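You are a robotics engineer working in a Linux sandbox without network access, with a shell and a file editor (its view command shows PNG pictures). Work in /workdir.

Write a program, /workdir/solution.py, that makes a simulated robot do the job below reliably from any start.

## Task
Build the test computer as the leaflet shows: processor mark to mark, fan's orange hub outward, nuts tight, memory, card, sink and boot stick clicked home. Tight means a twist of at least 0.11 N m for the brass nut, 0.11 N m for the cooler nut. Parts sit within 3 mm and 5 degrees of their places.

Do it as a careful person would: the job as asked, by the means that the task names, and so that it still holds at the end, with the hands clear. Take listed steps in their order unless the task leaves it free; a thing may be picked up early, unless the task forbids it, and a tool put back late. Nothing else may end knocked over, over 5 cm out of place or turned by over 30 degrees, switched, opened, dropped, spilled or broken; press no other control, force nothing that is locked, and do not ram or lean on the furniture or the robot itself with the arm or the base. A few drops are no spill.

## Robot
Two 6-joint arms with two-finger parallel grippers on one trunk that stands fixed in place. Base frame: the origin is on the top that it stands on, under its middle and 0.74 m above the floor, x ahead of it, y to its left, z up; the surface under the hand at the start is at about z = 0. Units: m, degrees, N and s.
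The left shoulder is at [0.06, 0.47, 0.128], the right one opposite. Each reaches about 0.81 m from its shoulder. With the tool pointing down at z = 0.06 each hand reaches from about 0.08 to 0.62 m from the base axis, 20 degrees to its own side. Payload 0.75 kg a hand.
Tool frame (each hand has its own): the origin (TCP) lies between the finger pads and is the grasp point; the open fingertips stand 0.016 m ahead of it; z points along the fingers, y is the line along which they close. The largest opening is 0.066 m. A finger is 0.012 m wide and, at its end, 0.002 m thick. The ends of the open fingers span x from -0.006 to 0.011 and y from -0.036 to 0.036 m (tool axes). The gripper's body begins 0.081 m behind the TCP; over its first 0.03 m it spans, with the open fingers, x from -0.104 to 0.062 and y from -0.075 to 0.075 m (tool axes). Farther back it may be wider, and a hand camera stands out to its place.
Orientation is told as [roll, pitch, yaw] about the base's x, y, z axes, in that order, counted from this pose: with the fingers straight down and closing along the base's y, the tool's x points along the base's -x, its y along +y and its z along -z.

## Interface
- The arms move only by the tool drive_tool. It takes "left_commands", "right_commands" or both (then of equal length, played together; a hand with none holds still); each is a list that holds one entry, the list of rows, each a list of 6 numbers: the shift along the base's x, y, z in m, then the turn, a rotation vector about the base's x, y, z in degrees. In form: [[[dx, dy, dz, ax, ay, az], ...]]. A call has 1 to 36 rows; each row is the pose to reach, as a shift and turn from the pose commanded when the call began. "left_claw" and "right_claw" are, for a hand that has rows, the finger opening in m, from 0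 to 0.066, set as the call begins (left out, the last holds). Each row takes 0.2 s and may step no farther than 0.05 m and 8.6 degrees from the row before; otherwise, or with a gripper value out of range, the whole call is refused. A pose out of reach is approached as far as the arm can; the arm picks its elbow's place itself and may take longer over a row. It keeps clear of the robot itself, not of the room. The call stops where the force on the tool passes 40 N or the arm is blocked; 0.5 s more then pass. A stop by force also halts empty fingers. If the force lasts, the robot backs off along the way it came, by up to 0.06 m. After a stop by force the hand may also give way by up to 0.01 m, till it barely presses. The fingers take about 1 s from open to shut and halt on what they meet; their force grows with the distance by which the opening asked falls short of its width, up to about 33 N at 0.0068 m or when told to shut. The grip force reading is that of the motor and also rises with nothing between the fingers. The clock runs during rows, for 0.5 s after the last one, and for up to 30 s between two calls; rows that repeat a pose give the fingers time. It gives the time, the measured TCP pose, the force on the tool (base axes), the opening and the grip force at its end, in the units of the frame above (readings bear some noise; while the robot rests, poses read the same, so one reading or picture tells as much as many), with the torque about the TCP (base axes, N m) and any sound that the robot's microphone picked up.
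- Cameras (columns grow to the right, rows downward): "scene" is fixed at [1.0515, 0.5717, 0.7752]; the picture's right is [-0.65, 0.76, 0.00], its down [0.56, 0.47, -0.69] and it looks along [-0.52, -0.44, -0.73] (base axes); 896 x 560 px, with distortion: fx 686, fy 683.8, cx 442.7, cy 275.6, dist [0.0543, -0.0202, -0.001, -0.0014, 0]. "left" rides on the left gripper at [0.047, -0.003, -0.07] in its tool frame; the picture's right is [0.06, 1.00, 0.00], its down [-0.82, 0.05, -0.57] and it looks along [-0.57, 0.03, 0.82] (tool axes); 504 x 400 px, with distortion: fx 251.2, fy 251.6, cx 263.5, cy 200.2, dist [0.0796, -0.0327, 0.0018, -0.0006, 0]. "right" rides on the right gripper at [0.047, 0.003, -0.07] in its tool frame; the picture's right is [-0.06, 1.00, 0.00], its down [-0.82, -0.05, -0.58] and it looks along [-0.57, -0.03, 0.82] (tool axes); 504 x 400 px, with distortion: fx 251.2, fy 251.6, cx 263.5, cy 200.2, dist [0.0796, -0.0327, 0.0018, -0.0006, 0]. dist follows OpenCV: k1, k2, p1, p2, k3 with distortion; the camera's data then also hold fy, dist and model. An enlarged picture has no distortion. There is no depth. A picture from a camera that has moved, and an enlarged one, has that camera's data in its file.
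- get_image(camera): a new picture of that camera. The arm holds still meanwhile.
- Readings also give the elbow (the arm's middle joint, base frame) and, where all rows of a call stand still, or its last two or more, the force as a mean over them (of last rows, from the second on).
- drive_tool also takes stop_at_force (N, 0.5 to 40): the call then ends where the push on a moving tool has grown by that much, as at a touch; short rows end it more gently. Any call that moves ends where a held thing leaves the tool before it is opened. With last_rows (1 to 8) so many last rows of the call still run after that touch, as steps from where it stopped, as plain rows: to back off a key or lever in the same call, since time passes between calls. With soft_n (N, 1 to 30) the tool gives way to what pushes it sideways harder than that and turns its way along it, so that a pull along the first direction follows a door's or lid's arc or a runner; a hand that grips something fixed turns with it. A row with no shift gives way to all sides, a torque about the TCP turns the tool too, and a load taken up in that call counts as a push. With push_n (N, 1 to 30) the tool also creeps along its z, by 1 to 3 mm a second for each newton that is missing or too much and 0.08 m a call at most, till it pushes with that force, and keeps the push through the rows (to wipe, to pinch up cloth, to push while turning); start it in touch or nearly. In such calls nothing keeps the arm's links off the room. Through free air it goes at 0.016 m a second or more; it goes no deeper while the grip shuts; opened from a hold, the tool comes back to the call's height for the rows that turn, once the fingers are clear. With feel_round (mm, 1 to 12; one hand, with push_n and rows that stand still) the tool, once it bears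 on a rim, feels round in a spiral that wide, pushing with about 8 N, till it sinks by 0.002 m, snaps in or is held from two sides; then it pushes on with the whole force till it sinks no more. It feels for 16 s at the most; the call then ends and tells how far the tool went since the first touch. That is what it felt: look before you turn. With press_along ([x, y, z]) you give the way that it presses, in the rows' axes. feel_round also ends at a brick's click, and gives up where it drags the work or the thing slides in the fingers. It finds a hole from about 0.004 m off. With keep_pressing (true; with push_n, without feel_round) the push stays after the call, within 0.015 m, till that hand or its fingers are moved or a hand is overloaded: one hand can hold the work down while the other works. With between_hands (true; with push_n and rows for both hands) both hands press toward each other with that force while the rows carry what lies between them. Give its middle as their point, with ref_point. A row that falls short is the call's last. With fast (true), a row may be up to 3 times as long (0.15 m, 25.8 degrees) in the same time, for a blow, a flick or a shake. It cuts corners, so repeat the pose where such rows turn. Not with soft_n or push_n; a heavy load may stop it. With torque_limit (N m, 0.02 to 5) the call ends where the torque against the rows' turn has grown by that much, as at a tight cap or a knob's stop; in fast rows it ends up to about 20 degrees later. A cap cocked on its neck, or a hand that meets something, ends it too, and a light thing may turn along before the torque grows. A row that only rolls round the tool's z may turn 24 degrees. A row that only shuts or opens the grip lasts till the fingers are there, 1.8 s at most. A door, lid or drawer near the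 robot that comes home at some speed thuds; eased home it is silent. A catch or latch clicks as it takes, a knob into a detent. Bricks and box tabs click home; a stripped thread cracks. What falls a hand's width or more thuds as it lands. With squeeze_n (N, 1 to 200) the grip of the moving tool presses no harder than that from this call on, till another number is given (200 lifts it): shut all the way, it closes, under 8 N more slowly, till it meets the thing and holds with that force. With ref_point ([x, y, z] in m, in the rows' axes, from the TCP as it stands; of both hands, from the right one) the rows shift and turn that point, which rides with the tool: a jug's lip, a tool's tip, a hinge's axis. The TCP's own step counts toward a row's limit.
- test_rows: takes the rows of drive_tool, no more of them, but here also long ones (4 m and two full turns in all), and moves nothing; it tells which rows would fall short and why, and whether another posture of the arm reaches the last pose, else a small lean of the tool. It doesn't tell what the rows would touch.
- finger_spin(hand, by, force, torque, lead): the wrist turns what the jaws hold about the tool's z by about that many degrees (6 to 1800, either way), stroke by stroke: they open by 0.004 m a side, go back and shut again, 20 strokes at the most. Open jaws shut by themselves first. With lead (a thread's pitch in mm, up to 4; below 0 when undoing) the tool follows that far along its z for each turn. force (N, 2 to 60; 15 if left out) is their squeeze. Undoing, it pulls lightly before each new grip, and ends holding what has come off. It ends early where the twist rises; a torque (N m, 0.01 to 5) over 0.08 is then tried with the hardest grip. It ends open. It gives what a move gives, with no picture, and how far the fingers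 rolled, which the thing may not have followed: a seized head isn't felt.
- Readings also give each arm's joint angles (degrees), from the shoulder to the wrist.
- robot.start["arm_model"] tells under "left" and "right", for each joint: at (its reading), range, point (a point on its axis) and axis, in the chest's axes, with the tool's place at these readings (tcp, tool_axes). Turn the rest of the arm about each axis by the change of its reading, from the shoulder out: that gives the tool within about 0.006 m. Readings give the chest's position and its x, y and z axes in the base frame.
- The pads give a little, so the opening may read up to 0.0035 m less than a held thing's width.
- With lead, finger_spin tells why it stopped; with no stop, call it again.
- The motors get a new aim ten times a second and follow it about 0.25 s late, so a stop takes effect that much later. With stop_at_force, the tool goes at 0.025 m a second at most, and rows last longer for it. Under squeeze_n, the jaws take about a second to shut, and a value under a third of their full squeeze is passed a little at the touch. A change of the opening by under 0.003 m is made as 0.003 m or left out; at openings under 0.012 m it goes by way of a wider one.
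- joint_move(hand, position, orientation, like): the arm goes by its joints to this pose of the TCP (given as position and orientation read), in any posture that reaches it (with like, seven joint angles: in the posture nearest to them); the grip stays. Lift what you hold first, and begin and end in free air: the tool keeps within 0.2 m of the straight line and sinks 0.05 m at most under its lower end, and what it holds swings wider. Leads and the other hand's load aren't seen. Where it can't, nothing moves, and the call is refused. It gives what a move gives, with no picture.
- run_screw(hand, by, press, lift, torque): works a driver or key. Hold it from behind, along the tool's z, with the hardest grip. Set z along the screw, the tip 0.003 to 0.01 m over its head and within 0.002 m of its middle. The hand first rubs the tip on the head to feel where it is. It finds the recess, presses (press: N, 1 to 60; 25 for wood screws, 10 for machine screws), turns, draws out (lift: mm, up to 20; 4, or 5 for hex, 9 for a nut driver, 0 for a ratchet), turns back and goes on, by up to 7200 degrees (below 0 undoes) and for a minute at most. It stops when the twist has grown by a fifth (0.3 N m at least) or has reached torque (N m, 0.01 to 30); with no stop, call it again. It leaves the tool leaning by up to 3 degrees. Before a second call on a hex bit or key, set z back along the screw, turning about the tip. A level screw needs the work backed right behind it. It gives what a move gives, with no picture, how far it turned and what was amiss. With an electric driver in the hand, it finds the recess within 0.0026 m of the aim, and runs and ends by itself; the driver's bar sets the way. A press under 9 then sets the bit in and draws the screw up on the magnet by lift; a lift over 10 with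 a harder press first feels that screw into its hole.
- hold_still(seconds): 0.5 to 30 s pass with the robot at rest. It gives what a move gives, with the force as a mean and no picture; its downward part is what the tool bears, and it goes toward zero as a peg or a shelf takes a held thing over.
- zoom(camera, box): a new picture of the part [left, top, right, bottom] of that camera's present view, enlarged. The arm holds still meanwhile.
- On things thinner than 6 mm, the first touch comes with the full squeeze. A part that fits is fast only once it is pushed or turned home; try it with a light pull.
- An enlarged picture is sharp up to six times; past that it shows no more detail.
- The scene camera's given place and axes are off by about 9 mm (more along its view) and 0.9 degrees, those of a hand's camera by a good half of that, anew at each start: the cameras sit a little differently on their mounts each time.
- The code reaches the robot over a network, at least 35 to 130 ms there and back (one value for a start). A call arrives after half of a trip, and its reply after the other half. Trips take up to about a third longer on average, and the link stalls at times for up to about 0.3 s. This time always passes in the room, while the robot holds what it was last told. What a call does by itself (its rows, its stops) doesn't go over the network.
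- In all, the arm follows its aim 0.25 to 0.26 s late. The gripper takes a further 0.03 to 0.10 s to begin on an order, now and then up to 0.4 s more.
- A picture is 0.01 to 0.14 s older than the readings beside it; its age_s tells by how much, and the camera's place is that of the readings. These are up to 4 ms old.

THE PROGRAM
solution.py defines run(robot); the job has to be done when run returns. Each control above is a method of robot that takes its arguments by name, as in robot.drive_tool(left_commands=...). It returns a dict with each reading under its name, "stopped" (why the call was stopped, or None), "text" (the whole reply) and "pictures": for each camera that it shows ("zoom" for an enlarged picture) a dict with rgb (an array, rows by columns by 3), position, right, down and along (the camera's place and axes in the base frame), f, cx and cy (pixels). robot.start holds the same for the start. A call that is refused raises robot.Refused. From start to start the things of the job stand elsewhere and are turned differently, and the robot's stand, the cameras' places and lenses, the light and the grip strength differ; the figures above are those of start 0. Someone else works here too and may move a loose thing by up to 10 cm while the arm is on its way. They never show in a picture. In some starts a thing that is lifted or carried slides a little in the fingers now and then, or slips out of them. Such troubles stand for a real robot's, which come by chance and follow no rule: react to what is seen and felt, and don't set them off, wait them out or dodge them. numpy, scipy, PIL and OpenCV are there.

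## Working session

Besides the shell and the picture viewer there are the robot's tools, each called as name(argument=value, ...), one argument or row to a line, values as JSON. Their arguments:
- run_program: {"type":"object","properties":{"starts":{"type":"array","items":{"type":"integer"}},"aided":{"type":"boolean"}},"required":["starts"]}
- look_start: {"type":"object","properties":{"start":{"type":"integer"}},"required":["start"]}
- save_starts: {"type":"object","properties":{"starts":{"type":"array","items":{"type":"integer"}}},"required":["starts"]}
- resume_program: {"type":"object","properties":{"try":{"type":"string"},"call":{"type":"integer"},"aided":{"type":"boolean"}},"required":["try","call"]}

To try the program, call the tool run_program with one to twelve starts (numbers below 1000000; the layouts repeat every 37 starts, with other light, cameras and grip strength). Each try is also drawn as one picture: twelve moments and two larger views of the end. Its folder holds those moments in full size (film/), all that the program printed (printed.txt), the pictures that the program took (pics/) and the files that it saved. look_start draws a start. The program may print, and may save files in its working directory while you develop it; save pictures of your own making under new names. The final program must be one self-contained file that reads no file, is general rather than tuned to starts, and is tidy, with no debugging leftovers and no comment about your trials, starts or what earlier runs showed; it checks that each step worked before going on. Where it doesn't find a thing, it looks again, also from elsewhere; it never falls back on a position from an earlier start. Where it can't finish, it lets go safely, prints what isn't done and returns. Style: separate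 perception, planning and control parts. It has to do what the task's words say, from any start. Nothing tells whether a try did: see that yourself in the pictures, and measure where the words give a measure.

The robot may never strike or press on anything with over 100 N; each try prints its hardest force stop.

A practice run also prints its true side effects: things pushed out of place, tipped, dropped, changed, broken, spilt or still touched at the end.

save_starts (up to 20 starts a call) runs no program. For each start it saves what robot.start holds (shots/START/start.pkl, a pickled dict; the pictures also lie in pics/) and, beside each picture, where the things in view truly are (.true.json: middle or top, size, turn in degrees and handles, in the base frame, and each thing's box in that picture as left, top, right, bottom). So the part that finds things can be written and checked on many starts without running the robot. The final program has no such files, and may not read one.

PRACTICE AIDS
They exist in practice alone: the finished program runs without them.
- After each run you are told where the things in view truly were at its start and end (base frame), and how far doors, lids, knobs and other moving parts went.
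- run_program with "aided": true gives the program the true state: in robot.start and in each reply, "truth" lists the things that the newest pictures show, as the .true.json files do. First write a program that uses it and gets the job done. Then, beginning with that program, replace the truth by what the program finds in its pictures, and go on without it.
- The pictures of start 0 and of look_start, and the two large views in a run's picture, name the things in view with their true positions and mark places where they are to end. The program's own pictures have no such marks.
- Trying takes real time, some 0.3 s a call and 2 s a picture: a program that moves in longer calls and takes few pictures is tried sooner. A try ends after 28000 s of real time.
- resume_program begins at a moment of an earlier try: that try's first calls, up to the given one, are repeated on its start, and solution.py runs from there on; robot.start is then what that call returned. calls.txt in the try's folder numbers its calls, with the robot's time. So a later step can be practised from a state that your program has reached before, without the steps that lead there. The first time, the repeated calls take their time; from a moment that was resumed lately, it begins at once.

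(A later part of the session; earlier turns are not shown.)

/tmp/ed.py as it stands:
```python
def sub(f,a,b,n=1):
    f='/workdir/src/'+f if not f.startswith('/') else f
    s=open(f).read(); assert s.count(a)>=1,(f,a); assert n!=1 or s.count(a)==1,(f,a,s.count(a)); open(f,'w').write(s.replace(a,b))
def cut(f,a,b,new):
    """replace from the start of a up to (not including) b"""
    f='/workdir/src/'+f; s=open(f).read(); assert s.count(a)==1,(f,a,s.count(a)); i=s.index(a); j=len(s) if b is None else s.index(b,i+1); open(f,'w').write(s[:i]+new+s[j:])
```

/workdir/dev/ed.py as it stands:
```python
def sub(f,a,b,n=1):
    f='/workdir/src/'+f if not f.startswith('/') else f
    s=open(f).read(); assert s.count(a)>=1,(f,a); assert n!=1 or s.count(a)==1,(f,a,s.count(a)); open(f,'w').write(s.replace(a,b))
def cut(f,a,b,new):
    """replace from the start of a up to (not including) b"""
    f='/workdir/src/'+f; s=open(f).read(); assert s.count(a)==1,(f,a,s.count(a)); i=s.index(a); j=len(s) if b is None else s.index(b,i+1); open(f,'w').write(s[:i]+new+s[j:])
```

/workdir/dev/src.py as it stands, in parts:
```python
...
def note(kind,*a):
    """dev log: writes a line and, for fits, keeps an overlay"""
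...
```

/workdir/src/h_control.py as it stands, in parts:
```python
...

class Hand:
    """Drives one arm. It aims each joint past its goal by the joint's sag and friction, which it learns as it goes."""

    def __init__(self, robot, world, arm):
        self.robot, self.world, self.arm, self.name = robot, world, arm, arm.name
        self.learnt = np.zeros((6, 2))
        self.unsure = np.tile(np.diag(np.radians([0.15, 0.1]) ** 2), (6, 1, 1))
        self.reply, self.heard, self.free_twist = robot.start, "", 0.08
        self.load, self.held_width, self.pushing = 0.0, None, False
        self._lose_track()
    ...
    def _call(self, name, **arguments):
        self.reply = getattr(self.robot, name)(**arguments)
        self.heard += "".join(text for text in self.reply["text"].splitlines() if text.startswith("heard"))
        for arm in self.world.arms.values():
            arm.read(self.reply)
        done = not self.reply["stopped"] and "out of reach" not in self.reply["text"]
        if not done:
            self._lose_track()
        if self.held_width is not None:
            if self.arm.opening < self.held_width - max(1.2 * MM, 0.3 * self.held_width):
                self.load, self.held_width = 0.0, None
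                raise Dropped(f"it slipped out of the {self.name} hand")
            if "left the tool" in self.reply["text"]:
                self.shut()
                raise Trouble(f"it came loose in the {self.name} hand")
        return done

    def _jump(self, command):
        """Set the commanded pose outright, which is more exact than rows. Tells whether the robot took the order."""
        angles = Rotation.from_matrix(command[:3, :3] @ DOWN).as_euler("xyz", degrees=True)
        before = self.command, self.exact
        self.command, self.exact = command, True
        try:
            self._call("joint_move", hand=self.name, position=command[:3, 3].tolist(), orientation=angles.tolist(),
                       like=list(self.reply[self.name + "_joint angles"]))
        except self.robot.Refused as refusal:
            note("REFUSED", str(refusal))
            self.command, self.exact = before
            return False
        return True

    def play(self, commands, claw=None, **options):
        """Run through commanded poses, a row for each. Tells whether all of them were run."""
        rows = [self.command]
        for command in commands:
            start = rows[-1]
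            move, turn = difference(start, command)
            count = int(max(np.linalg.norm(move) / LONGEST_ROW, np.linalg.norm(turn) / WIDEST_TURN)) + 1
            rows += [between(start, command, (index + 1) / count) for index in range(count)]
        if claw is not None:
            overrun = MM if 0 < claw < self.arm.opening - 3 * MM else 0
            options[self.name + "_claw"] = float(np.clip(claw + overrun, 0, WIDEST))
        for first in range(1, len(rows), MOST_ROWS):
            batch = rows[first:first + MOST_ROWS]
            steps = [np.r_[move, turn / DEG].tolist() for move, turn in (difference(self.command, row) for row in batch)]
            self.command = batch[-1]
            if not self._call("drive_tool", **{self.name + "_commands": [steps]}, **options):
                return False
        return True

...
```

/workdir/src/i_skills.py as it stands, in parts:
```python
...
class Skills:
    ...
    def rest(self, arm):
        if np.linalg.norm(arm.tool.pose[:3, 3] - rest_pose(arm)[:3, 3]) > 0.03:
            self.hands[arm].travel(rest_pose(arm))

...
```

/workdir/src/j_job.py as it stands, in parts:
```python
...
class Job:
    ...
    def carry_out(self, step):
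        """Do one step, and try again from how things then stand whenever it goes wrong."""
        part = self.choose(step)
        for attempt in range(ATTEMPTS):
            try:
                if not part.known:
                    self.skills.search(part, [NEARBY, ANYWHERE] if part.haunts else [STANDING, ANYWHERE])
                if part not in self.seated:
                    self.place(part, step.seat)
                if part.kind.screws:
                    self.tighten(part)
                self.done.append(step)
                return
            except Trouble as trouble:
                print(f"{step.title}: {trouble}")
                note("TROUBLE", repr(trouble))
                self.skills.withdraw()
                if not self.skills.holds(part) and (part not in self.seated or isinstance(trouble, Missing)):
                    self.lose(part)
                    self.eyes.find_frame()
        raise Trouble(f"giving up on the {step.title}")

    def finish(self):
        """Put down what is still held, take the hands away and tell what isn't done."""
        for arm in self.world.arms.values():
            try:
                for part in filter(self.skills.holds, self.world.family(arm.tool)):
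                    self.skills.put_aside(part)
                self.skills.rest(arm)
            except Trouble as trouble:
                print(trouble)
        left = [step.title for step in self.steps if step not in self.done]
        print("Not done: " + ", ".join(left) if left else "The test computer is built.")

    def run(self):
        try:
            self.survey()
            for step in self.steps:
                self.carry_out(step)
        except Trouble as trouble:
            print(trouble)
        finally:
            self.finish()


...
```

```bash
cd /workdir; sed -n 1,250p src/i_skills.py
```

```text
# ======================================================================================
# Control: finding, taking, passing, setting in, pressing and screwing
# ======================================================================================

GRIPPED = spread((0.7, 0.4, 0.7), (1.2, 2.0, 1.2))
SLIPPED = spread((0.4, 0.1, 0.4), (0.3, 1.0, 0.3))
SLID = spread((4, 0.3, 4), (1, 7, 1))
SWUNG = spread((10, 0.3, 10), (1, 22, 1))
LET_GO = spread(0.8, 1.2)
SEATED = spread((0.4, 0.4, 0.15), (0.15, 0.15, 0.4))
THREAD_PITCH = 0.7 * MM
TIGHT_TWIST = 0.08
BENCH_HALVES = [box((-300, 215), ys, (0, 60), None).corners * MM for ys in ((150, 540), (-520, -150), (-180, 180))]
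LOOKOUTS = np.array([(x, y, 0) for x in (-230, -90, 40, 150) for y in range(-480, 481, 160) if x > -200 or abs(y) > 300]) * MM


class Missing(Trouble):
    """A part isn't where it was thought to be."""


def weights_for(kind, height=1.0):
    """How much the shifts and turns of a part matter as it is set in."""
    half = (kind.shape.high - kind.shape.low) / 2
    tilts = np.maximum(0.5 * half[1::-1], 0.036 + 0.6 * kind.mouth * MM)
    return np.r_[1, 1, height, tilts, 0.008 if len(kind.alike) > 4 else np.clip(half[:2].max(), 0.022, 0.075)]


def clearance(part, seat):
    """How high a part stands above its seat, at the highest corner of its foot."""
    corners = part.shape.corners
    foot = [part.kind.middle] if len(part.kind.alike) > 4 else corners[corners[:, 2] < part.kind.middle[2]]
    return (carry(part.pose, np.array(foot)) - carry(seat.pose, np.array(foot)))[:, 2].max()


class Skills:
    def __init__(self, robot, world, eyes):
        self.world, self.eyes, self.estimate = world, eyes, world.estimate
        self.hands = {arm: Hand(robot, world, arm) for arm in world.arms.values()}

    def rest(self, arm):
        if np.linalg.norm(arm.tool.pose[:3, 3] - rest_pose(arm)[:3, 3]) > 0.03:
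            self.hands[arm].travel(rest_pose(arm))

    def use(self, arm):
        """An arm's hand, once the other arm has made room."""
        self.rest(self.world.other(arm))
        return self.hands[arm]

    def withdraw(self):
        """Lift the hands off whatever they were at."""
        for hand in self.hands.values():
            with suppress(Trouble):
                if hand.tool[2, 3] < 0.17:
                    hand.slide(raised(0.02)(hand.tool))
                hand.get_clear(0, 12 * MM)

    def holds(self, part):
        arm = self.world.holder(part)
        return arm is not None and self.hands[arm].held_width is not None

    def look_at(self, point, distance, bearing=None, arms=None):
        """Bring a free hand's camera to bear on a point. Tells the hand's name, or None if none gets there."""
        free = [arm for arm in arms or self.hands if self.hands[arm].held_width is None]
        for arm in sorted(free, key=lambda arm: np.linalg.norm(arm.shoulder.pose[:3, 3] - point)):
            tool = lookout(self.world, arm, point, distance, bearing)
            if tool is not None:
                self.use(arm).travel(tool, WIDEST)
                return arm.name
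        return None

    def views(self, near, reach):
        """Views of the bench within reach of a point: first the scene camera's, then the hands', the nearest first."""
        def nearest(points):
            return sorted(points, key=lambda point: np.linalg.norm(np.reshape(point, (-1, 3)).mean(axis=0) - near))

        for arm in self.hands:
            self.rest(arm)
        local = reach < 0.3
        for corners in [near + reach * box((-1, 1), (-1, 1), (0, 0.3), None).corners] if local else nearest(BENCH_HALVES):
            yield "scene", self.eyes.view("scene", corners)
        around = [near + 0.06 * way for way in (0 * X, X, -X, Y, -Y)]
        for point in around if local else nearest(LOOKOUTS):
            camera = self.look_at(point, 0.27)
            if camera:
                yield camera, self.eyes.view(camera)

    def examine(self, part):
        """Look at a part from several sides to learn just how it lies. Tells whether it is really there."""
        sights = [self.eyes.sight_of("scene", part)]
        for side in (1, -1):
            camera = self.look_at(part.middle, 0.14 + 1.2 * part.kind.size, unit(0.2 * X + 0.5 * side * Y - Z))
            if camera:
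                sights.insert(0, self.eyes.sight_of(camera, part))
        return self.eyes.locate(part, sights)

    def search(self, part, rounds):
        """Find a part in rounds of (reach from its last place, whether it may have fallen), and others on the way."""
        near, last, ruled_out = part.middle * [1, 1, 0], part.pose, []
        for reach, fallen in rounds:
            for camera, view in self.views(near, reach):
                self.eyes.measure(view, self.world.table, self.eyes.fixtures(), effort=2)
                sought = [part] if fallen else [each for each in self.world.unknown if each.kind.stands or each is part]
                self.eyes.spot(camera, view, sought, near, reach, fallen, ruled_out)
                if part.known and (not fallen or self.examine(part)):
                    return
                if part.known:
                    ruled_out.append(part.middle)
                    part.known, part.local = False, last
        raise Missing(f"the {part.name} isn't found")

    def orient(self, part):
        """Settle by its colours which way round a part lies whose outline doesn't tell."""
        if self.eyes.tell_apart("scene", part):
            return
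        slant = 0.8 if part.shape.high[2] > 0.05 else 0.1
        for side, distance in ((1, 0.19), (-1, 0.19), (1, 0.25), (-1, 0.25)):
            camera = self.look_at(part.middle, distance, unit(side * slant * part.pose[:3, 1] - 0.6 * Z))
            if camera and self.eyes.tell_apart(camera, part):
                return
        print(f"It isn't clear which way round the {part.name} lies.")

    def in_hand(self, part, doubt):
        """A covariance given at the pads and in the tool's axes, as one of a held part's errors."""
        tool = inverse(part.local)
        return restated(doubt, tool[:3, :3], carry(tool, PAD))

    def tool_for(self, part, place):
        return place @ inverse(part.local)

    def grip(self, hand, part, stance):
        """Shut the fingers on a part. They centre it and square it."""
        before, opening = hand.arm.opening, hand.shut()
        note("grip", part.name, opening / MM, stance.width / MM, hand.reply[hand.name + "_grip_force"])
        if not max(stance.width - 4 * MM, MM) < opening < stance.width + 4 * MM:
            hand.open(before)
            hand.slide(backed(hand.tool, 0.03) if self.world.holder(part) else raised(0.03)(hand.tool))
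            raise Missing(f"the fingers missed the {part.name}")
        off = inverse(hand.tool) @ part.pose @ stance.grasp
        step = np.r_[carry(off, PAD) - PAD, rotvec(off)] * [1, 0, 1, 0, 1, 0]
        self.estimate.attach(part, hand.arm.tool, motion(step, PAD) @ inverse(stance.grasp), spread(0, 0))
        self.estimate.loosen(part, self.in_hand(part, GRIPPED))
        hand.load, hand.held_width, part.moved = part.kind.weight, min(opening, stance.width), True

    def check_held(self, hand, part):
        """See how a part sits in the hand, even if it has slid or swung. One that the fingers hide counts as unmoved."""
        before = part.local
        for camera, slack, effort in ((hand.name, SLIPPED, 2), (hand.name, SLID, 3), ("scene", SLID, 3),
                                      (hand.name, SWUNG, 8), ("scene", SWUNG, 8)):
            if slack is SWUNG:
                hand.shut()
            if self.eyes.inspect(camera, part, None, self.in_hand(part, slack), effort=effort, least=0.45 + 0.007 * effort)[1]:
                if gap(PAD[None], [(part.shape, part.local)], 0.01) < 6 * MM or part.kind is CONTACT_FRAME:
                    return
                self.estimate.attach(part, part.parent, before, spread(0, 0))
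                self.estimate.loosen(part, self.in_hand(part, GRIPPED))
        note("UNSEEN in hand", part.name)

    def has_slid(self, part, stance):
        """Whether a part sits in the hand so far from the planned grasp that the plan no longer holds."""
        move, turn = difference(stance.grasp @ shift(PAD), inverse(part.local) @ shift(PAD))
        return np.linalg.norm(move) > 3.5 * MM or np.linalg.norm(turn) > 7 * DEG

    def straddle(self, hand, part, stance, opening):
        """Bring the open fingers round a part from above. Tips that are to end close over the ground feel for it."""
        grasp, top = inverse(part.pose) @ stance.tool, carry(part.pose, part.shape.corners)[:, 2].max()
        rise = min(max(top - carry(stance.tool, PAD)[2], 0), 0.025) + 8 * MM
        hand.travel(raised(rise + 13 * MM)(stance.tool), opening)
        for attempt in range(3):
            if not self.eyes.confirm(hand.name, part):
                raise Missing(f"the {part.name} isn't where it was")
            target = part.pose @ grasp
            tips = carry(target, np.r_[TIP + Y * opening / 2, TIP - Y * opening / 2])
            grounded = gap(tips - 1.7 * MM * Z, self.world.bodies([part]), MM) < 0
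            hand.settle(raised(rise)(target), 1.2 * MM, weights=EVEN * [1, 1, 0.4, 1, 1, 1])
            hand.nudge(raised(MM * (1 + grounded))(target), wary=True)
            if hand.miss(target)[2] > -5.5 * MM:
                left = hand.settle(raised(MM * grounded)(target), 0.6 * MM, carry(target, PAD), tries=3, wary=True)
                if grounded:
                    hand.nudge(raised(-MM)(target), push=-1.5 * Z)
                note("at grasp", left / MM, grounded, hand.miss(target)[:3] / MM, hand.force)
                if hand.miss(target)[2] > -(2.2 + 0.5 * attempt) * MM:
                    return
            note("BLOCKED", hand.miss(target)[:3] / MM, hand.force)
            hand.nudge(raised(rise + 10 * MM)(target))
        raise Missing(f"the fingers don't get round the {part.name}")

    def take(self, part, stance):
        hand = self.use(stance.arm)
        self.straddle(hand, part, stance, roomy_opening(self.world, part, stance))
        part.haunts.append(part.pose)
        self.grip(hand, part, stance)
        hand.slide(raised(0.03)(hand.tool))
        self.check_held(hand, part)
        note("taken", hand.force, hand.arm.opening / MM, dd(inverse(stance.grasp), part.local))

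    def stand_up(self, part):
        """Turn a part that lies on its broad side onto a narrow one, from where the fingers can take it."""
        swing = (plan_rearing if part.kind is CARD else plan_tipping)(self.world, part)
        note("SWING", swing.arm.name, swing.cost, dd(at(), swing.before), dd(at(), swing.after), swing.tools[0][:3, 2], swing.tools[-1][:3, 2])
        hand, start = self.use(swing.arm), inverse(swing.before) @ swing.tools[0]
        if part.kind is CARD:
            self.straddle(hand, part, Stance(swing.arm, start, 0, swing.before, 0), opened(0, 8 * MM))
            hand.shut()
        else:
            hand.travel(raised(0.03)(swing.tools[0]), 0)
            if not self.eyes.confirm(hand.name, part):
                raise Missing(f"the {part.name} isn't where it was")
            hand.settle(part.pose @ start, 0.8 * MM, wary=True)
        change = part.pose @ inverse(swing.before)
        tools, after = change @ swing.tools, change @ swing.after
        part.haunts += [part.pose, after]
        hand.follow(hand.arm.joints_for(tools[1:])[0], longest=10 * MM, shortest=5 * MM, free=False)
        hand.nudge(tools[-1], push=-Z)
        note("swung", hand.miss(tools[-1])[:3] / MM, hand.force, hand.arm.opening / MM)
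        self.estimate.attach(part, self.world.table, after, ASTRAY)
        self.part_with(hand, part, opened(0, 12 * MM) if part.kind is CARD else 0)
        if not self.examine(part):
            raise Missing(f"the {part.name} doesn't stand")

    def pass_over(self, part, giving, taking):
        """One hand holds a part out and the other takes it."""
        giver, taker = self.use(giving.arm), self.hands[taking.arm]
        giver.travel(self.tool_for(part, giving.place))
        self.check_held(giver, part)
        taker.travel(backed(part.pose @ taking.grasp, 0.04), opened(taking.width, TAKING))
        for distance in (0.02, 0.0):
            self.eyes.inspect(taker.name, part, None, effort=2)
            target = backed(part.pose @ taking.grasp, distance)
            left = taker.settle(target, 0.8 * MM, carry(target, PAD), tries=4)
            note("meet", left / MM, taker.force, giver.force)
        self.grip(taker, part, taking)
        giver.open(opened(giving.width, LEAVING))
        giver.slide(backed(giver.tool, 0.05))
        self.check_held(taker, part)
        note("passed", dd(inverse(taking.grasp), part.local))

    def offset(self, part, seat):
        """How far a part's foot is from its seat."""
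        return part.pose[:3, 3] - seat.pose[:3, 3]

    def sight(self, hand, part, seat, cameras=2, slack=SLIPPED):
        """Look from the hand and from the scene camera how a held part stands to its seat."""
        self.estimate.loosen(self.world.frame, JOSTLED)
        self.estimate.loosen(part, self.in_hand(part, slack))
        seen = np.array([self.eyes.inspect(camera, part, seat.base, places=[seat.pose], effort=1 if slack is SLIPPED else 3)
                         for camera in (hand.name, "scene")[:cameras]])
        if not seen[:, 1].any():
            self.check_held(hand, part)
        note("sight", seen.ravel() * 1, dd(seat.pose, part.pose))
        return seen[:, 0].any()
```

```bash
cd /workdir; sed -n 250,480p src/i_skills.py
```

```text
        return seen[:, 0].any()

    def lower(self, hand, part, seat, height, force, aside=np.zeros(3), sideways=0.0):
        """Go down to a height above the seat, or press with a force on what is met before. Tells the offset reached."""
        target = self.tool_for(part, shift(aside + Z * height) @ seat.pose)
        focus = carry(part.pose, np.array(part.kind.focus) * MM)
        hand.nudge(target, focus, weights_for(part.kind), unit(aside) * sideways - Z * force)
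        note("lower", height / MM, force, aside[:2] / MM, sideways, dd(seat.pose, part.pose), hand.force)
        return self.offset(part, seat)

    def hover(self, hand, part, seat, height, aside=np.zeros(3), tolerance=0.5 * MM):
        place = shift(aside + Z * height) @ seat.pose
        focus = carry(place, np.array(part.kind.focus) * MM)
        return hand.settle(self.tool_for(part, place), tolerance, focus, weights_for(part.kind, 0.3), 3)

    def part_with(self, hand, part, opening):
        """Open the fingers and lift them clear of a part."""
        hand.open(opening)
        above = carry(part.pose, part.shape.corners)[:, 2].max() - carry(hand.tool, TIP)[:, 2].min()
        hand.slide(raised(np.clip(above + 0.012, 0.028, 0.05))(hand.tool))

    def let_go(self, hand, part, base, width):
        stance = Stance(hand.arm, inverse(part.local), width, part.pose, 0)
        self.estimate.attach(part, base, inverse(base.pose) @ part.pose, LET_GO)
        self.part_with(hand, part, roomy_opening(self.world, part, stance))

    def set_down(self, part, stance, base, height=14 * MM):
        """Leave a held part on something for a while."""
        hand, seat = self.use(stance.arm), Seat(base, inverse(base.pose) @ stance.place)
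        hand.travel(self.tool_for(part, raised(height)(seat.pose)))
        self.sight(hand, part, seat, 1)
        self.hover(hand, part, seat, height - 11 * MM, tolerance=MM)
        part.haunts.append(seat.pose)
        for _ in range(3):
            if self.lower(hand, part, seat, -0.5 * MM, 1.5)[2] < 1.5 * MM:
                break
        self.let_go(hand, part, base, stance.width)
        if seat.local[2, 2] > 0.99:
            self.estimate.attach(part, base, upright(part.local, seat.local), LET_GO)

    def park(self, part, stance):
        world = self.world
        base = world.board if world.board.parent is world.frame else world.frame
        self.set_down(part, stance, world.table if abs(stance.place[1, 3]) > TRAY_Y[0] * MM else base)

    def put_aside(self, part):
        """Put a held part back into its holder, or lay it on the bare table."""
        self.set_down(part, plan_aside(self.world, part), self.world.table, 0.035)

    def rub(self, hand, part, seat, reach, slack):
        """Press a part lightly on its seat and push it this way and that. Tells whether it gets into the seat's mouth:
        if it sinks, rests low, or is held from all sides."""
        mouth, snug = part.kind.mouth * MM, part.kind.snug * MM
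        offset, spots = self.offset(part, seat), []
        first = offset[2]
        for turn in (0, 180, 90, 270, 45, 225, 135, 315):
            way = rot(Z * turn * DEG) @ seat.pose[:3, 0]
            for sideways in (1.0, 2.5):
                offset = self.lower(hand, part, seat, offset[2] - 1.5 * MM, 3, reach * way, sideways)
                depth = (mouth - offset[2] + slack) / (mouth - snug)
                if np.linalg.norm(offset[:2]) > 4 * MM:
                    return False
                if offset[2] < mouth - 3.5 * MM or depth > 0.3 and first - offset[2] > 0.6 * (mouth - snug):
                    return np.linalg.norm(offset[:2]) < 2.8 * MM
                if depth > 0.58 or offset @ way > 0.7 * reach:
                    break
            spots.append(offset[:2])
            if len(spots) >= 4 and depth > (0.35 if np.ptp(spots[-4:], axis=0).max() < 0.9 * reach else 0.58):
                return True
        return False

    def enter(self, hand, part, seat):
        """Feel a held part into the mouth of its seat, with a fresh look before each new try."""
        mouth = part.kind.mouth * MM
        for attempt in range(5):
            if attempt:
                hand.nudge(self.tool_for(part, raised(mouth + 4 * MM)(seat.pose)))
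                self.estimate.loosen(self.world.frame, 16 * JOSTLED)
                self.sight(hand, part, seat, slack=SLID if attempt % 2 == 0 else 4 * SLIPPED)
            left = self.hover(hand, part, seat, mouth + 2 * MM)
            note("enter", attempt, left / MM)
            offset = self.lower(hand, part, seat, max(mouth - 5 * MM, -MM), 2)
            if offset[2] < mouth - 3.5 * MM and np.linalg.norm(offset[:2]) < 2.5 * MM:
                return
            if self.rub(hand, part, seat, (1.3 + 0.35 * attempt) * MM, 0.2 * attempt * MM):
                return
        raise Trouble(f"the {part.name} doesn't go into its place")

    def approach(self, hand, part, seat):
        """Bring a held part close over its seat, and see how the two stand to each other."""
        mouth, aside = part.kind.mouth * MM, seat.pose[:3, :3] @ part.kind.aside * MM
        for _ in range(3):
            hand.travel(self.tool_for(part, shift(aside + Z * (mouth + 14 * MM)) @ seat.pose))
            if self.sight(hand, part, seat):
                self.hover(hand, part, seat, mouth + 4 * MM, aside / 3, MM)
                self.sight(hand, part, seat)
                return
            self.eyes.find_frame()
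        raise Trouble(f"the place for the {part.name} isn't seen")

    def set_in(self, part, seat, stance):
        """Put a held part into its seat and let go of it. Tells whether it clicked."""
        hand, kind = self.use(stance.arm), part.kind
        bottom = max(kind.let_go, kind.snug) * MM
        self.approach(hand, part, seat)
        part.haunts.append(raised(kind.snug * MM)(seat.pose))
        hand.heard = ""
        for attempt in range(3):
            self.enter(hand, part, seat)
            for force in (2, 3, 5):
                if self.offset(part, seat)[2] > bottom + 4 * MM:
                    self.lower(hand, part, seat, bottom + 2 * MM, force)
            for force in (0,) if kind.let_go else (4, 6):
                if self.lower(hand, part, seat, bottom - 0.5 * MM, force)[2] < bottom + MM:
                    break
            clicked = kind.clicks and self.push_home(hand, part.pose[:3, 3])
            if clicked or self.offset(part, seat)[2] < bottom + (1.2 + 0.7 * attempt + 0.5 * kind.let_go) * MM:
                self.let_go(hand, part, seat.base, stance.width)
                return clicked
            note("STUCK", dd(seat.pose, part.pose))
            hand.nudge(self.tool_for(part, raised((kind.mouth + 4) * MM)(seat.pose)))
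            self.sight(hand, part, seat, slack=SLID)
        raise Trouble(f"the {part.name} sticks in its place")

    def review(self, camera, part, seat, height):
        """Look how a part sits that has been let go, and tell whether it is in its seat, at a height above it."""
        expected = raised(height)(seat.local)
        self.estimate.attach(part, seat.base, expected, restated(spread(1.2, 1.8), np.eye(3), part.kind.middle))
        self.estimate.loosen(self.world.frame, JOSTLED)
        seen = [self.eyes.inspect(name, part, seat.base, effort=2)[1] for name in (camera, "scene")]
        if not any(seen) and not self.eyes.confirm(camera, part, ASTRAY):
            raise Missing(f"the {part.name} isn't seen in its place")
        most = min(0.65 * (part.kind.mouth * MM - height) + 0.3 * MM, 3.5 * MM)
        sits = np.linalg.norm(self.offset(part, seat)[:2]) < 2.8 * MM and clearance(part, seat) - height < most
        note("REVIEW", part.name, seen, sits, height / MM, clearance(part, seat) / MM, dd(seat.pose, part.pose))
        return sits

    def note_seated(self, part, seat, height=0.0):
        """From now on take a part to sit squarely in its seat, within the seat's play."""
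        play = np.clip(part.local[:3, 3] - seat.local[:3, 3], -0.5 * MM, 0.5 * MM) * [1, 1, 0]
        self.estimate.attach(part, seat.base, shift(play + Z * height) @ seat.local, SEATED)

    def push_home(self, hand, point, most=48):
        """Push straight down ever harder until a click is heard, or the hand sinks because something slides."""
        start = hand.tool
        for force in range(8, most + 1, 4):
            if hand.heard_click or start[2, 3] - hand.tool[2, 3] > 7 * MM:
                break
            hand.nudge(raised(hand.tool[2, 3] - start[2, 3] - MM)(start), point, push=-Z * force)
            note("push", force, dd(start, hand.tool), hand.force)
        return hand.heard_click

    def press(self, part, stance, most=48):
        """Press on a part with the tips of the shut fingers. Tells whether it clicked."""
        hand = self.use(stance.arm)
        hand.travel(raised(14 * MM)(stance.tool), 0)
        self.eyes.confirm(hand.name, part)
        target = part.pose @ stance.grasp
        hand.settle(raised(2.5 * MM)(target), 0.6 * MM)
        hand.heard = ""
        hand.nudge(raised(-MM)(target), push=-3 * Z)
        clicked = self.push_home(hand, carry(hand.tool, PAD), most)
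        hand.ease()
        hand.slide(raised(0.025)(hand.tool))
        return clicked

    def screw(self, nut, seat, stance, angle):
        """Run a nut down its stud stroke by stroke, and go on until the hardest grip slips on it."""
        hand, turned = self.use(stance.arm), inverse(seat.pose) @ stance.place
        first, feed = self.offset(nut, seat)[2], THREAD_PITCH * angle / (360 * DEG)
        last = max(3, int(np.ceil(200 * DEG / angle)))

        def place(height):
            self.estimate.attach(nut, seat.base, raised(max(height, 0))(seat.local @ turned), SEATED)

        place(0)
        opening = roomy_opening(self.world, nut, replace(stance, place=nut.pose), self.arc(nut, stance, angle))
        opening = min(opening, opened(stance.width, 4 * MM))
        place(first)
        self.straddle(hand, nut, replace(stance, place=nut.pose), opening)
        twists, tight = [], False
        for height in np.arange(first - feed, -3.5 * THREAD_PITCH, -feed):
            place(height + feed)
            twists.append(self.stroke(hand, nut, stance, angle, height < THREAD_PITCH))
            if hand.arm.opening < stance.width - 4 * MM:
                self.part_with(hand, nut, opening)
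                raise Missing(f"the {nut.name} isn't on its stud")
            free = np.median(twists[:max(int(0.7 * first / feed), 2)]) if first > 2 * THREAD_PITCH else hand.free_twist
            note("stroke", height / MM, twists[-1], hand.force, hand.arm.opening / MM)
            tight = height < -0.4 * THREAD_PITCH and np.median(twists[-last:]) - free > TIGHT_TWIST
            place(height)
            if tight:
                break
            hand.follow(hand.arm.joints_for(self.arc(nut, stance, angle)[::-1])[0], opening, shortest=44 * MM, before=2)
            if len(twists) % (2 * last) == 0 and self.eyes.confirm(hand.name, nut, SEATED):
                note("NUT", height / MM, dd(seat.pose, nut.pose))
        hand.free_twist = free
        self.part_with(hand, nut, opening)
        note("TWIST", tight, free, opening / MM, np.array(twists[-2 * last:]) - free)
        return tight

    def arc(self, nut, stance, angle):
        tools = [nut.pose @ pose(rot(-Z * turn)) @ stance.grasp for turn in np.linspace(0, angle, int(angle / (7 * DEG)) + 2)]
        return np.array(tools)

    def stroke(self, hand, nut, stance, angle, late):
        """Grip and turn clockwise; tells the twist on the tool at the end."""
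        path = hand.arm.joints_for(raised(-0.7 * MM)(self.arc(nut, stance, angle)))[0]
        hand.follow(path, 0, shortest=44 * MM, free=False, before=1, after=2 if late else 0)
        return hand.twist

    def drag_frame(self, stance, move):
        """Pull the frame over the table by one of its standoffs."""
        hand, frame = self.use(stance.arm), self.world.frame
        hand.travel(raised(0.025)(stance.tool), opened(stance.width, 2 * TAKING))
        self.eyes.measure(self.eyes.view(hand.name), frame, slack=JOSTLED)
        target = frame.pose @ stance.grasp
        hand.settle(target, MM)
        hand.shut()
        start = hand.tool[:3, 3]
        hand.haul(shift(move) @ hand.tool)
        frame.local, frame.moved = shift((hand.tool[:3, 3] - start) * [1, 1, 0]) @ frame.local, True
        hand.open(opened(stance.width, 2 * TAKING))
        hand.slide(raised(0.04)(hand.tool))
        self.estimate.loosen(frame, restated(spread((2, 2, 0.05), (0.02, 0.02, 2)), np.eye(3), carry(stance.grasp, PAD)))
        for camera in ("scene", hand.name):
            self.eyes.measure(self.eyes.view(camera, carry(frame.pose, frame.shape.corners)), frame, effort=3)
        note("frame", dd(at(), frame.local))
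```

```bash
cd /workdir; cat src/f_eyes.py
```

```text
# ======================================================================================
# Perception: taking pictures and finding the things in them
# ======================================================================================

JOSTLED = spread((0.5, 0.5, 0.05), (0.02, 0.02, 0.2))
SHOVED = spread((45, 45, 0.05), (0.02, 0.02, 8))
ASTRAY = spread((3, 3, 2), (4, 4, 6))
TUMBLED = spread((4, 4, 4), (9, 9, 10))
TILTS = np.array([0 * X] + [rot(Z * turn * DEG) @ X * tilt * DEG for tilt in (8, 18, 30, 45) for turn in range(0, 360, 45)])
BENCH_LOW, BENCH_HIGH = np.array([-0.33, -0.56]), np.array([0.22, 0.56])


def first_look(robot):
    """The readings and the pictures once the arms have come to rest."""
    readings = robot.hold_still(seconds=2)
    return {**readings, "pictures": {name: robot.get_image(camera=name)["pictures"][name] for name in ("scene", *SIDES)}}


class Eyes:
    """Takes pictures and lets them correct the estimate."""

    def __init__(self, robot, world, start):
        self.robot, self.world, self.estimate = robot, world, world.estimate
        cameras = {"scene": world.scene, **{name: arm.camera for name, arm in world.arms.items()}}
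        self.plain = {name: View(start["pictures"][name], camera) for name, camera in cameras.items()}

    def view(self, name, points=None, closest=6.0):
        """A picture from the scene camera or a hand's, enlarged on some points if they are given."""
        plain = self.plain[name]
        size, middle = plain.size, plain.size / 2
        if points is not None:
            plain.pose = plain.camera.pose
            pixels = plain.project(points)[0]
            size = plain.size * np.clip(1.1 * (np.ptp(pixels, axis=0) / plain.size).max(), 1 / closest, 1)
            middle = np.clip((pixels.min(axis=0) + pixels.max(axis=0)) / 2, size / 2, plain.size - size / 2)
        box = np.round(np.r_[middle - size / 2, middle + size / 2]).astype(int).tolist()
        for _ in range(3):
            picture = self.robot.zoom(camera=name, box=box)["pictures"]["zoom"]
            crept = 0 if name == "scene" else self.world.arms[name].read_camera(picture)
            note("crept", crept / MM) if crept > 0.6 * MM else None
            if crept < 1.2 * MM:
                break
        return View(picture, plain.camera)

    def close_up(self, name, shape, places, margin=0.025):
        corners = np.concatenate([carry(place, shape.corners) for place in places])
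        return self.view(name, np.concatenate([corners + margin * way for way in (X, -X, Y, -Y)]))

    def occluders(self, view, things):
        bodies = self.world.bodies(things) + [(PLINTH, arm.shoulder.pose) for arm in self.world.arms.values()]
        for arm in self.world.arms.values():
            own = view.camera is arm.camera
            bodies += hand_bodies(arm.tool.pose, arm.opening)[:4] if own else arm.bodies()
        return bodies

    def match(self, view, root, things, effort=1):
        view.pose = view.camera.pose
        trace = tracer(view, [thing.body for thing in things], self.occluders(view, things))
        points = trace(at(), 8, 100).points
        centre = points.mean(axis=0) if len(points) else root.pose[:3, 3]
        return fit(view, trace, centre, self.estimate.doubt(root, view.camera, centre), effort)

    def measure(self, view, root, things=None, slack=None, effort=1, least=0.45):
        """Fit things that hang together with root, which may have moved by slack. Tells whether they were seen."""
        things = self.world.family(root) if things is None else things
        if slack is not None:
            self.estimate.loosen(root, slack)
        found = self.match(view, root, things, effort)
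        seen = found.count >= 25 and found.support >= least and found.surprise < 7
        note("measure", view, root, things, found, seen)
        if seen:
            self.estimate.update(root, view.camera, found)
        elif slack is not None:
            self.estimate.loosen(root, -slack)
        view.pose = view.camera.pose
        return seen

    def measure_fingers(self, view, arm, effort=1):
        """Learn where the camera sits on the hand from the fingers in its picture."""
        view.pose, centre = arm.camera.pose, arm.tool.pose[:3, 3]
        found = fit(view, finger_tracer(view, arm.tool.pose, arm.opening), centre,
                    self.estimate.doubt(arm.tool, arm.camera, centre), effort)
        note("fingers", view, arm.tool, [], found, found.support > 0.6)
        if found.support > 0.6:
            found.information /= 4
            self.estimate.update(arm.tool, arm.camera, found)
        return found.support > 0.6

    def fixtures(self, without=()):
        """The trays and what stands untouched in their holders."""
        world = self.world
        return [world.table] + [thing for thing in world.things[2:]
                                if thing.known and thing.parent is world.table and thing not in without and not thing.moved]

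    def bearings(self, view, base, part):
        """Fit what is round a part's place on a base. Tells whether that was seen."""
        world = self.world
        if base is world.table:
            return self.measure(view, base, self.fixtures([part]))
        on_frame = [thing for thing in world.family(world.frame) if thing is not part]
        on_board = [thing for thing in on_frame if world.board in thing.lineage()]
        seen = bool(on_board) and self.measure(view, world.board, on_board)
        if base is world.frame:
            self.estimate.loosen(world.board, JOSTLED * bool(on_board))
            seen |= self.measure(view, base, [thing for thing in on_frame if thing not in on_board])
        return seen

    def inspect(self, camera, part, base, slack=None, places=(), effort=1, least=0.45):
        """One picture of a part, of other places for it and of what is round them. Tells what of it was seen."""
        view = self.close_up(camera, part.shape, (part.pose, *places), 0.025 if effort < 5 else 0.06)
        placed = base is not None and self.bearings(view, base, part)
        return placed, self.measure(view, part, slack=slack, effort=effort, least=least)

    def find_frame(self):
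        """Find the frame anew in the scene camera's view, even if it has been moved."""
        frame = self.world.frame
        view = self.close_up("scene", frame.shape, [frame.pose], 0.06)
        return any(self.measure(view, frame, slack=slack, effort=effort, least=0.5) for slack, effort in ((16 * JOSTLED, 3), (SHOVED, 12)))

    def confirm(self, camera, part, slack=World.RESTING):
        """Whether a part that no hand holds is seen about where it is thought to be."""
        self.estimate.loosen(self.world.frame, JOSTLED)
        return self.inspect(camera, part, part.parent, slack)[1] or self.inspect(camera, part, part.parent, ASTRAY, effort=3)[1]

    def guesses(self, clues, part, near, reach, fallen):
        """Poses that a view suggests for a part within reach of a point. Fallen parts may lie any way."""
        kind, spacing = part.kind, np.clip(part.kind.size / 3.5, 3.5 * MM, 12 * MM)
        spots = np.array(list(product(*map(np.arange, BENCH_LOW, BENCH_HIGH, [spacing] * 2))))
        spots = spots[np.linalg.norm(spots - near[:2], axis=1) < reach]
        attitudes = [axes for axes in kind.attitudes if fallen or not kind.stands or axes[2, 2] > 0.99]
        relief = Relief(self.world.bodies([part]), BENCH_LOW, BENCH_HIGH)
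        found = likely_places(clues, relief, part.shape, attitudes, TILTS if fallen else TILTS[:1], spots, 10 if fallen else 6)
        doubt = spread(np.array([0.7, 0.7, 0]) * spacing / MM + Z * (2.5 if fallen else 1), (8, 8, 10) if fallen else (1, 1, 10))
        return found + [place for place in part.haunts if np.linalg.norm(place[:2, 3] - near[:2]) < reach + kind.size], doubt

    def spot(self, camera, view, parts, near, reach, fallen=False, ruled_out=()):
        """Look in a view for parts whose places aren't known, but not at points that have been ruled out."""
        clues = parts and Clues(view, self.occluders(view, []))
        for part in parts:
            last = part.pose
            guesses, doubt = self.guesses(clues, part, near, reach, fallen)
            guesses = [place for place in guesses if all(
                np.linalg.norm(carry(place, part.kind.middle) - point) > 0.012 for point in ruled_out)]
            if self.pick_out(camera, clues, part, guesses, doubt):
                part.known, part.moved = True, part.moved or np.abs(part.pose - last)[:3, 3].max() > 3 * MM
                clues.explain(part.body)
            else:
                part.local = last

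    def sight_of(self, camera, part):
        """A picture of where a part seems to lie, with the camera's place put right by the things round it."""
        view = self.close_up(camera, part.shape, [part.pose], 0.045)
        self.measure(view, self.world.table, self.fixtures([part]))
        self.measure(view, self.world.frame, slack=JOSTLED)
        return Clues(view, self.occluders(view, [part]))

    def locate(self, part, sights):
        """Settle from several pictures how a part lies. Tells whether they bear it out."""
        guesses = [part.pose]
        for sight in sights[:2]:
            guesses += self.guesses(sight, part, part.middle, 0.015 + 0.3 * part.kind.size, True)[0][:6]
        best = max((fit_in_all(sights, part.shape, place, TUMBLED) for place in guesses), key=attrgetter("merit"))
        flipped = [best.place @ turn_about(axis * np.pi, part.kind.middle) for axis in (X, Y, Z)]
        best = max([best] + [fit_in_all(sights, part.shape, place, TUMBLED) for place in flipped if part.kind.size > 0.04],
                   key=lambda found: found.merit - 0.01 * (found is not best))
        place = part.kind.righted(best.place)
        note("locate", part.name, len(guesses), best.support, best.colours, best.witnesses, dd(at(), place))
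        self.estimate.attach(part, self.world.table, place, restated(best.doubt + spread(0.7, 0.5), place[:3, :3].T, part.kind.middle))
        return best.support + 0.06 * np.clip(best.colours, 0, 1) > 0.52 and best.colours > -0.7 and best.witnesses >= 2

    def pick_out(self, camera, clues, part, guesses, doubt):
        """Fit a part at each guessed pose, and try the best fits in a picture of their own."""
        def put(place, share):
            self.estimate.attach(part, self.world.table, place, restated(doubt * share, place[:3, :3].T, part.kind.middle))

        fits, rivals = [], {other.shape for other in self.world.parts if other.kind.size == part.kind.size}
        for guess in guesses:
            put(guess, 1)
            found = self.match(clues.view, part, [part], 2)
            place = found.change @ guess
            colours = {shape: clues.score(shape, place[:3, :3], place[None, :3, 3])[0] for shape in rivals}
            note("guess", part.name, np.round(place[:3, 3] / MM), found.support, found.count, colours[part.shape], max(colours.values())) if found.support > 0.45 else None
            coloured = max(colours, key=colours.get) is part.shape and colours[part.shape] > (0.5 if found.count < 150 else -1)
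            in_view = clues.view.inside(clues.view.project(carry(place, part.shape.corners))[0]).mean() > 0.7
            if found.count >= 10 and found.support > 0.52 and coloured and in_view:
                fits.append((found.support + 0.1 * colours[part.shape], place))
        for _, place in sorted(fits, key=lambda entry: -entry[0])[:3]:
            put(place, 0.2)
            if self.measure(self.close_up(camera, part.shape, [place], 0.015), part, [part], effort=2, least=0.52):
                return True
        return False

    def tell_apart(self, camera, part):
        """Turn a part into that one of its look-alike poses whose colours suit a picture. Tells whether the picture settles it."""
        view = self.close_up(camera, part.shape, [part.pose], 0.03)
        self.measure(view, part, slack=World.RESTING)
        scores, count = Clues(view, self.occluders(view, [part])).contest(part.shape, [part.pose @ turn for turn in part.kind.twins])
        second, best = np.sort(scores)[-2:]
        note("twins", part.name, camera, scores, count)
        settled = count > 25 and best - second > 0.6 * count / len(scores) * 2
        if settled and scores.argmax():
            self.estimate.attach(part, part.parent, part.local @ part.kind.twins[scores.argmax()], 4 * World.RESTING)
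        return settled
```

```bash
cd /workdir; cat > /tmp/e.py <<'EOF'
from ed import *
sub('h_control.py','''class Hand:
    """Drives one arm.''','''class Refusal(Trouble):
    """The robot hasn't taken an order."""


class Hand:
    """Drives one arm.''')
sub('h_control.py','''        self.reply = getattr(self.robot, name)(**arguments)
        self.heard''','''        try:
            self.reply = getattr(self.robot, name)(**arguments)
        except self.robot.Refused as refusal:
            raise Refusal(str(refusal)) from refusal
        self.heard''')
sub('h_control.py','''        except self.robot.Refused as refusal:
            note("REFUSED", str(refusal))''','''        except Refusal as refusal:
            note("REFUSED", str(refusal))''')
sub('h_control.py','''            self.command = batch[-1]
            if not self._call("drive_tool", **{self.name + "_commands": [steps]}, **options):
                return False''','''            before, self.command = self.command, batch[-1]
            try:
                if not self._call("drive_tool", **{self.name + "_commands": [steps]}, **options):
                    return False
            except Refusal:
                self.command = before
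                raise''')
sub('j_job.py','''            except Trouble as trouble:
                print(f"{step.title}: {trouble}")
                note("TROUBLE", repr(trouble))''','''            except Exception as trouble:
                print(f"{step.title}: {trouble}")
                note("TROUBLE", repr(trouble), "" if isinstance(trouble, Trouble) else __import__("traceback").format_exc())''')
sub('j_job.py','''                self.skills.rest(arm)
            except Trouble as trouble:''','''                self.skills.rest(arm)
            except Exception as trouble:''')
sub('j_job.py','''                self.carry_out(step)
        except Trouble as trouble:''','''                self.carry_out(step)
        except Exception as trouble:''')
EOF
./py /tmp/e.py; cat lg; cat py; sed -n 1,30p src/a_geometry.py; cat dev/dry.py
```

```text
#!/bin/bash
# lg RUN [pattern-from] [n]: filtered log
grep -v -E '#|guess|haul|stroke |travel|stops so far|^.[0-9]+ [0-9]+. (lower|push|at grasp|sight) ' runs/$1/log.txt | sed -e 's/np.True_/T/g; s/np.False_/F/g; s/  */ /g' | cut -c1-170
#!/bin/bash
export PYTHONPATH=/workdir/dev:$PYTHONPATH OMP_NUM_THREADS=1 OPENBLAS_NUM_THREADS=1
rm -f /workdir/pics/t.png
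exec python "$@"
from contextlib import suppress
from copy import copy
from dataclasses import dataclass, field, replace
from functools import cache, cached_property, partial
from operator import attrgetter
from itertools import groupby, product

import cv2
import numpy as np
from scipy.spatial import ConvexHull
from scipy.spatial.transform import Rotation

# ======================================================================================
# Geometry
# ======================================================================================

MM = 0.001
DEG = np.pi / 180
X, Y, Z = np.eye(3)
DOWN = np.diag([-1.0, 1.0, -1.0])


def rot(vector):
    return cv2.Rodrigues(np.asarray(vector, float))[0]


def rotvec(matrix):
    return Rotation.from_matrix(matrix[:3, :3]).as_rotvec()


"""kinematic dry run of the whole job: perfect arms, no pictures"""
import src,resource
from src import *
def dry(n,upto=18,quiet=True,prep=None,first=0):
    S=start(n)
    class R: start=S
    J=Job(R,S); w=J.world; sk=J.skills
    T=json.load(open(f'/workdir/shots/{n%37}/pics/000_scene.true.json'))['things']; F=next(t for t in T if t['name']=='test frame')
    w.stand.local=inverse(at(F['centre'][0]*1e3,F['centre'][1]*1e3,0,F['yaw']-90))
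    from_truth(w,n)
    for p in w.parts:
        if p.local[2,3]==0 and abs(p.local[0,3]-.06)<1e-6:
            p.local=next(at(x,y,4) for x,y in[(145,222),(145,259),(145,296),(145,333),(145,370),(90,300),(110,420)] if all(np.linalg.norm(q.local[:2,3]-np.array([x,y])*MM)>.025 for q in w.parts if q is not p))
        p.known=True
    def search(s,p,r): raise Missing('search')
    Skills.search=search
    msgs=[]
    def note_(kind,*a):
        if kind in('ROUTE','travel','STROKE','TROUBLE','SWING'): msgs.append((kind,)+a)
    src.note=note_
    def put(h,j,claw=None):
        h.arm.linkage.place(np.array(j))
        if claw is not None: h.arm.opening=claw if claw>0 else getattr(h,'want',0)
        return True
    Hand.follow=lambda h,wp,claw=None,**k: put(h,wp[-1],claw)
    Hand.nudge=lambda h,t,*a,**k: put(h,h.arm.joints_for(t)[0])
    Hand.play=lambda h,c,claw=None,**k: put(h,h.arm.joints,claw)
    Hand._jump=lambda h,c: True
    Hand.haul=lambda h,t: h.nudge(t)
    Hand.heard_click=True
    if not hasattr(Skills,'grip0'): Skills.grip0=Skills.grip
    def grip(s,hand,part,stance): hand.want=stance.width; Skills.grip0(s,hand,part,stance); hand.want=0
    Skills.grip=grip
    def stroke(s,hand,nut,stance,angle,late): put(hand,hand.arm.joints_for(s.arc(nut,stance,angle))[0][-1],stance.width); return 0.3*late
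    Skills.stroke=stroke
    Skills.examine=lambda s,p:True
    E=J.eyes; E.inspect=lambda *a,**k:(True,True); E.confirm=E.measure=E.tell_apart=E.find_frame=E.view=lambda *a,**k:True
    for a in w.arms.values(): sk.rest(a)
    d=plan_drag(w)
    if d: sk.drag_frame(*d)
    out=[]
    for i,step in enumerate(J.steps[:upto]):
        if i<first:
            p=next(p for p in step.parts if p not in J.seated); p.parent,p.local=step.seat.base,step.seat.local; J.seated[p]=step.seat; continue
        if prep and i==first: prep(J)
        t=time.process_time(); msgs.clear()
        try: J.carry_out(step)
        except Trouble as e: msgs.append(('FAIL',str(e)))
        r='+'.join(''.join(f'{a}{c}' for a,c,_ in m[2])+('a' if m[3] else '') for m in msgs if m[0]=='ROUTE')
        tr=[round(m[3]) for m in msgs if m[0]=='travel' and m[3]>2]
        out.append(f'{i}:{r} {time.process_time()-t:.0f}s'+(f' T{tr}' if tr else '')+''.join(f' !!{m[1]}' for m in msgs if m[0] in('TROUBLE','FAIL'))[:150])
    return J,out
if __name__=='__main__':
    for n in map(int,sys.argv[1:]):
        J,out=dry(n); print(n,' | '.join(out),'RSS',resource.getrusage(0).ru_maxrss//1024,flush=True)
```

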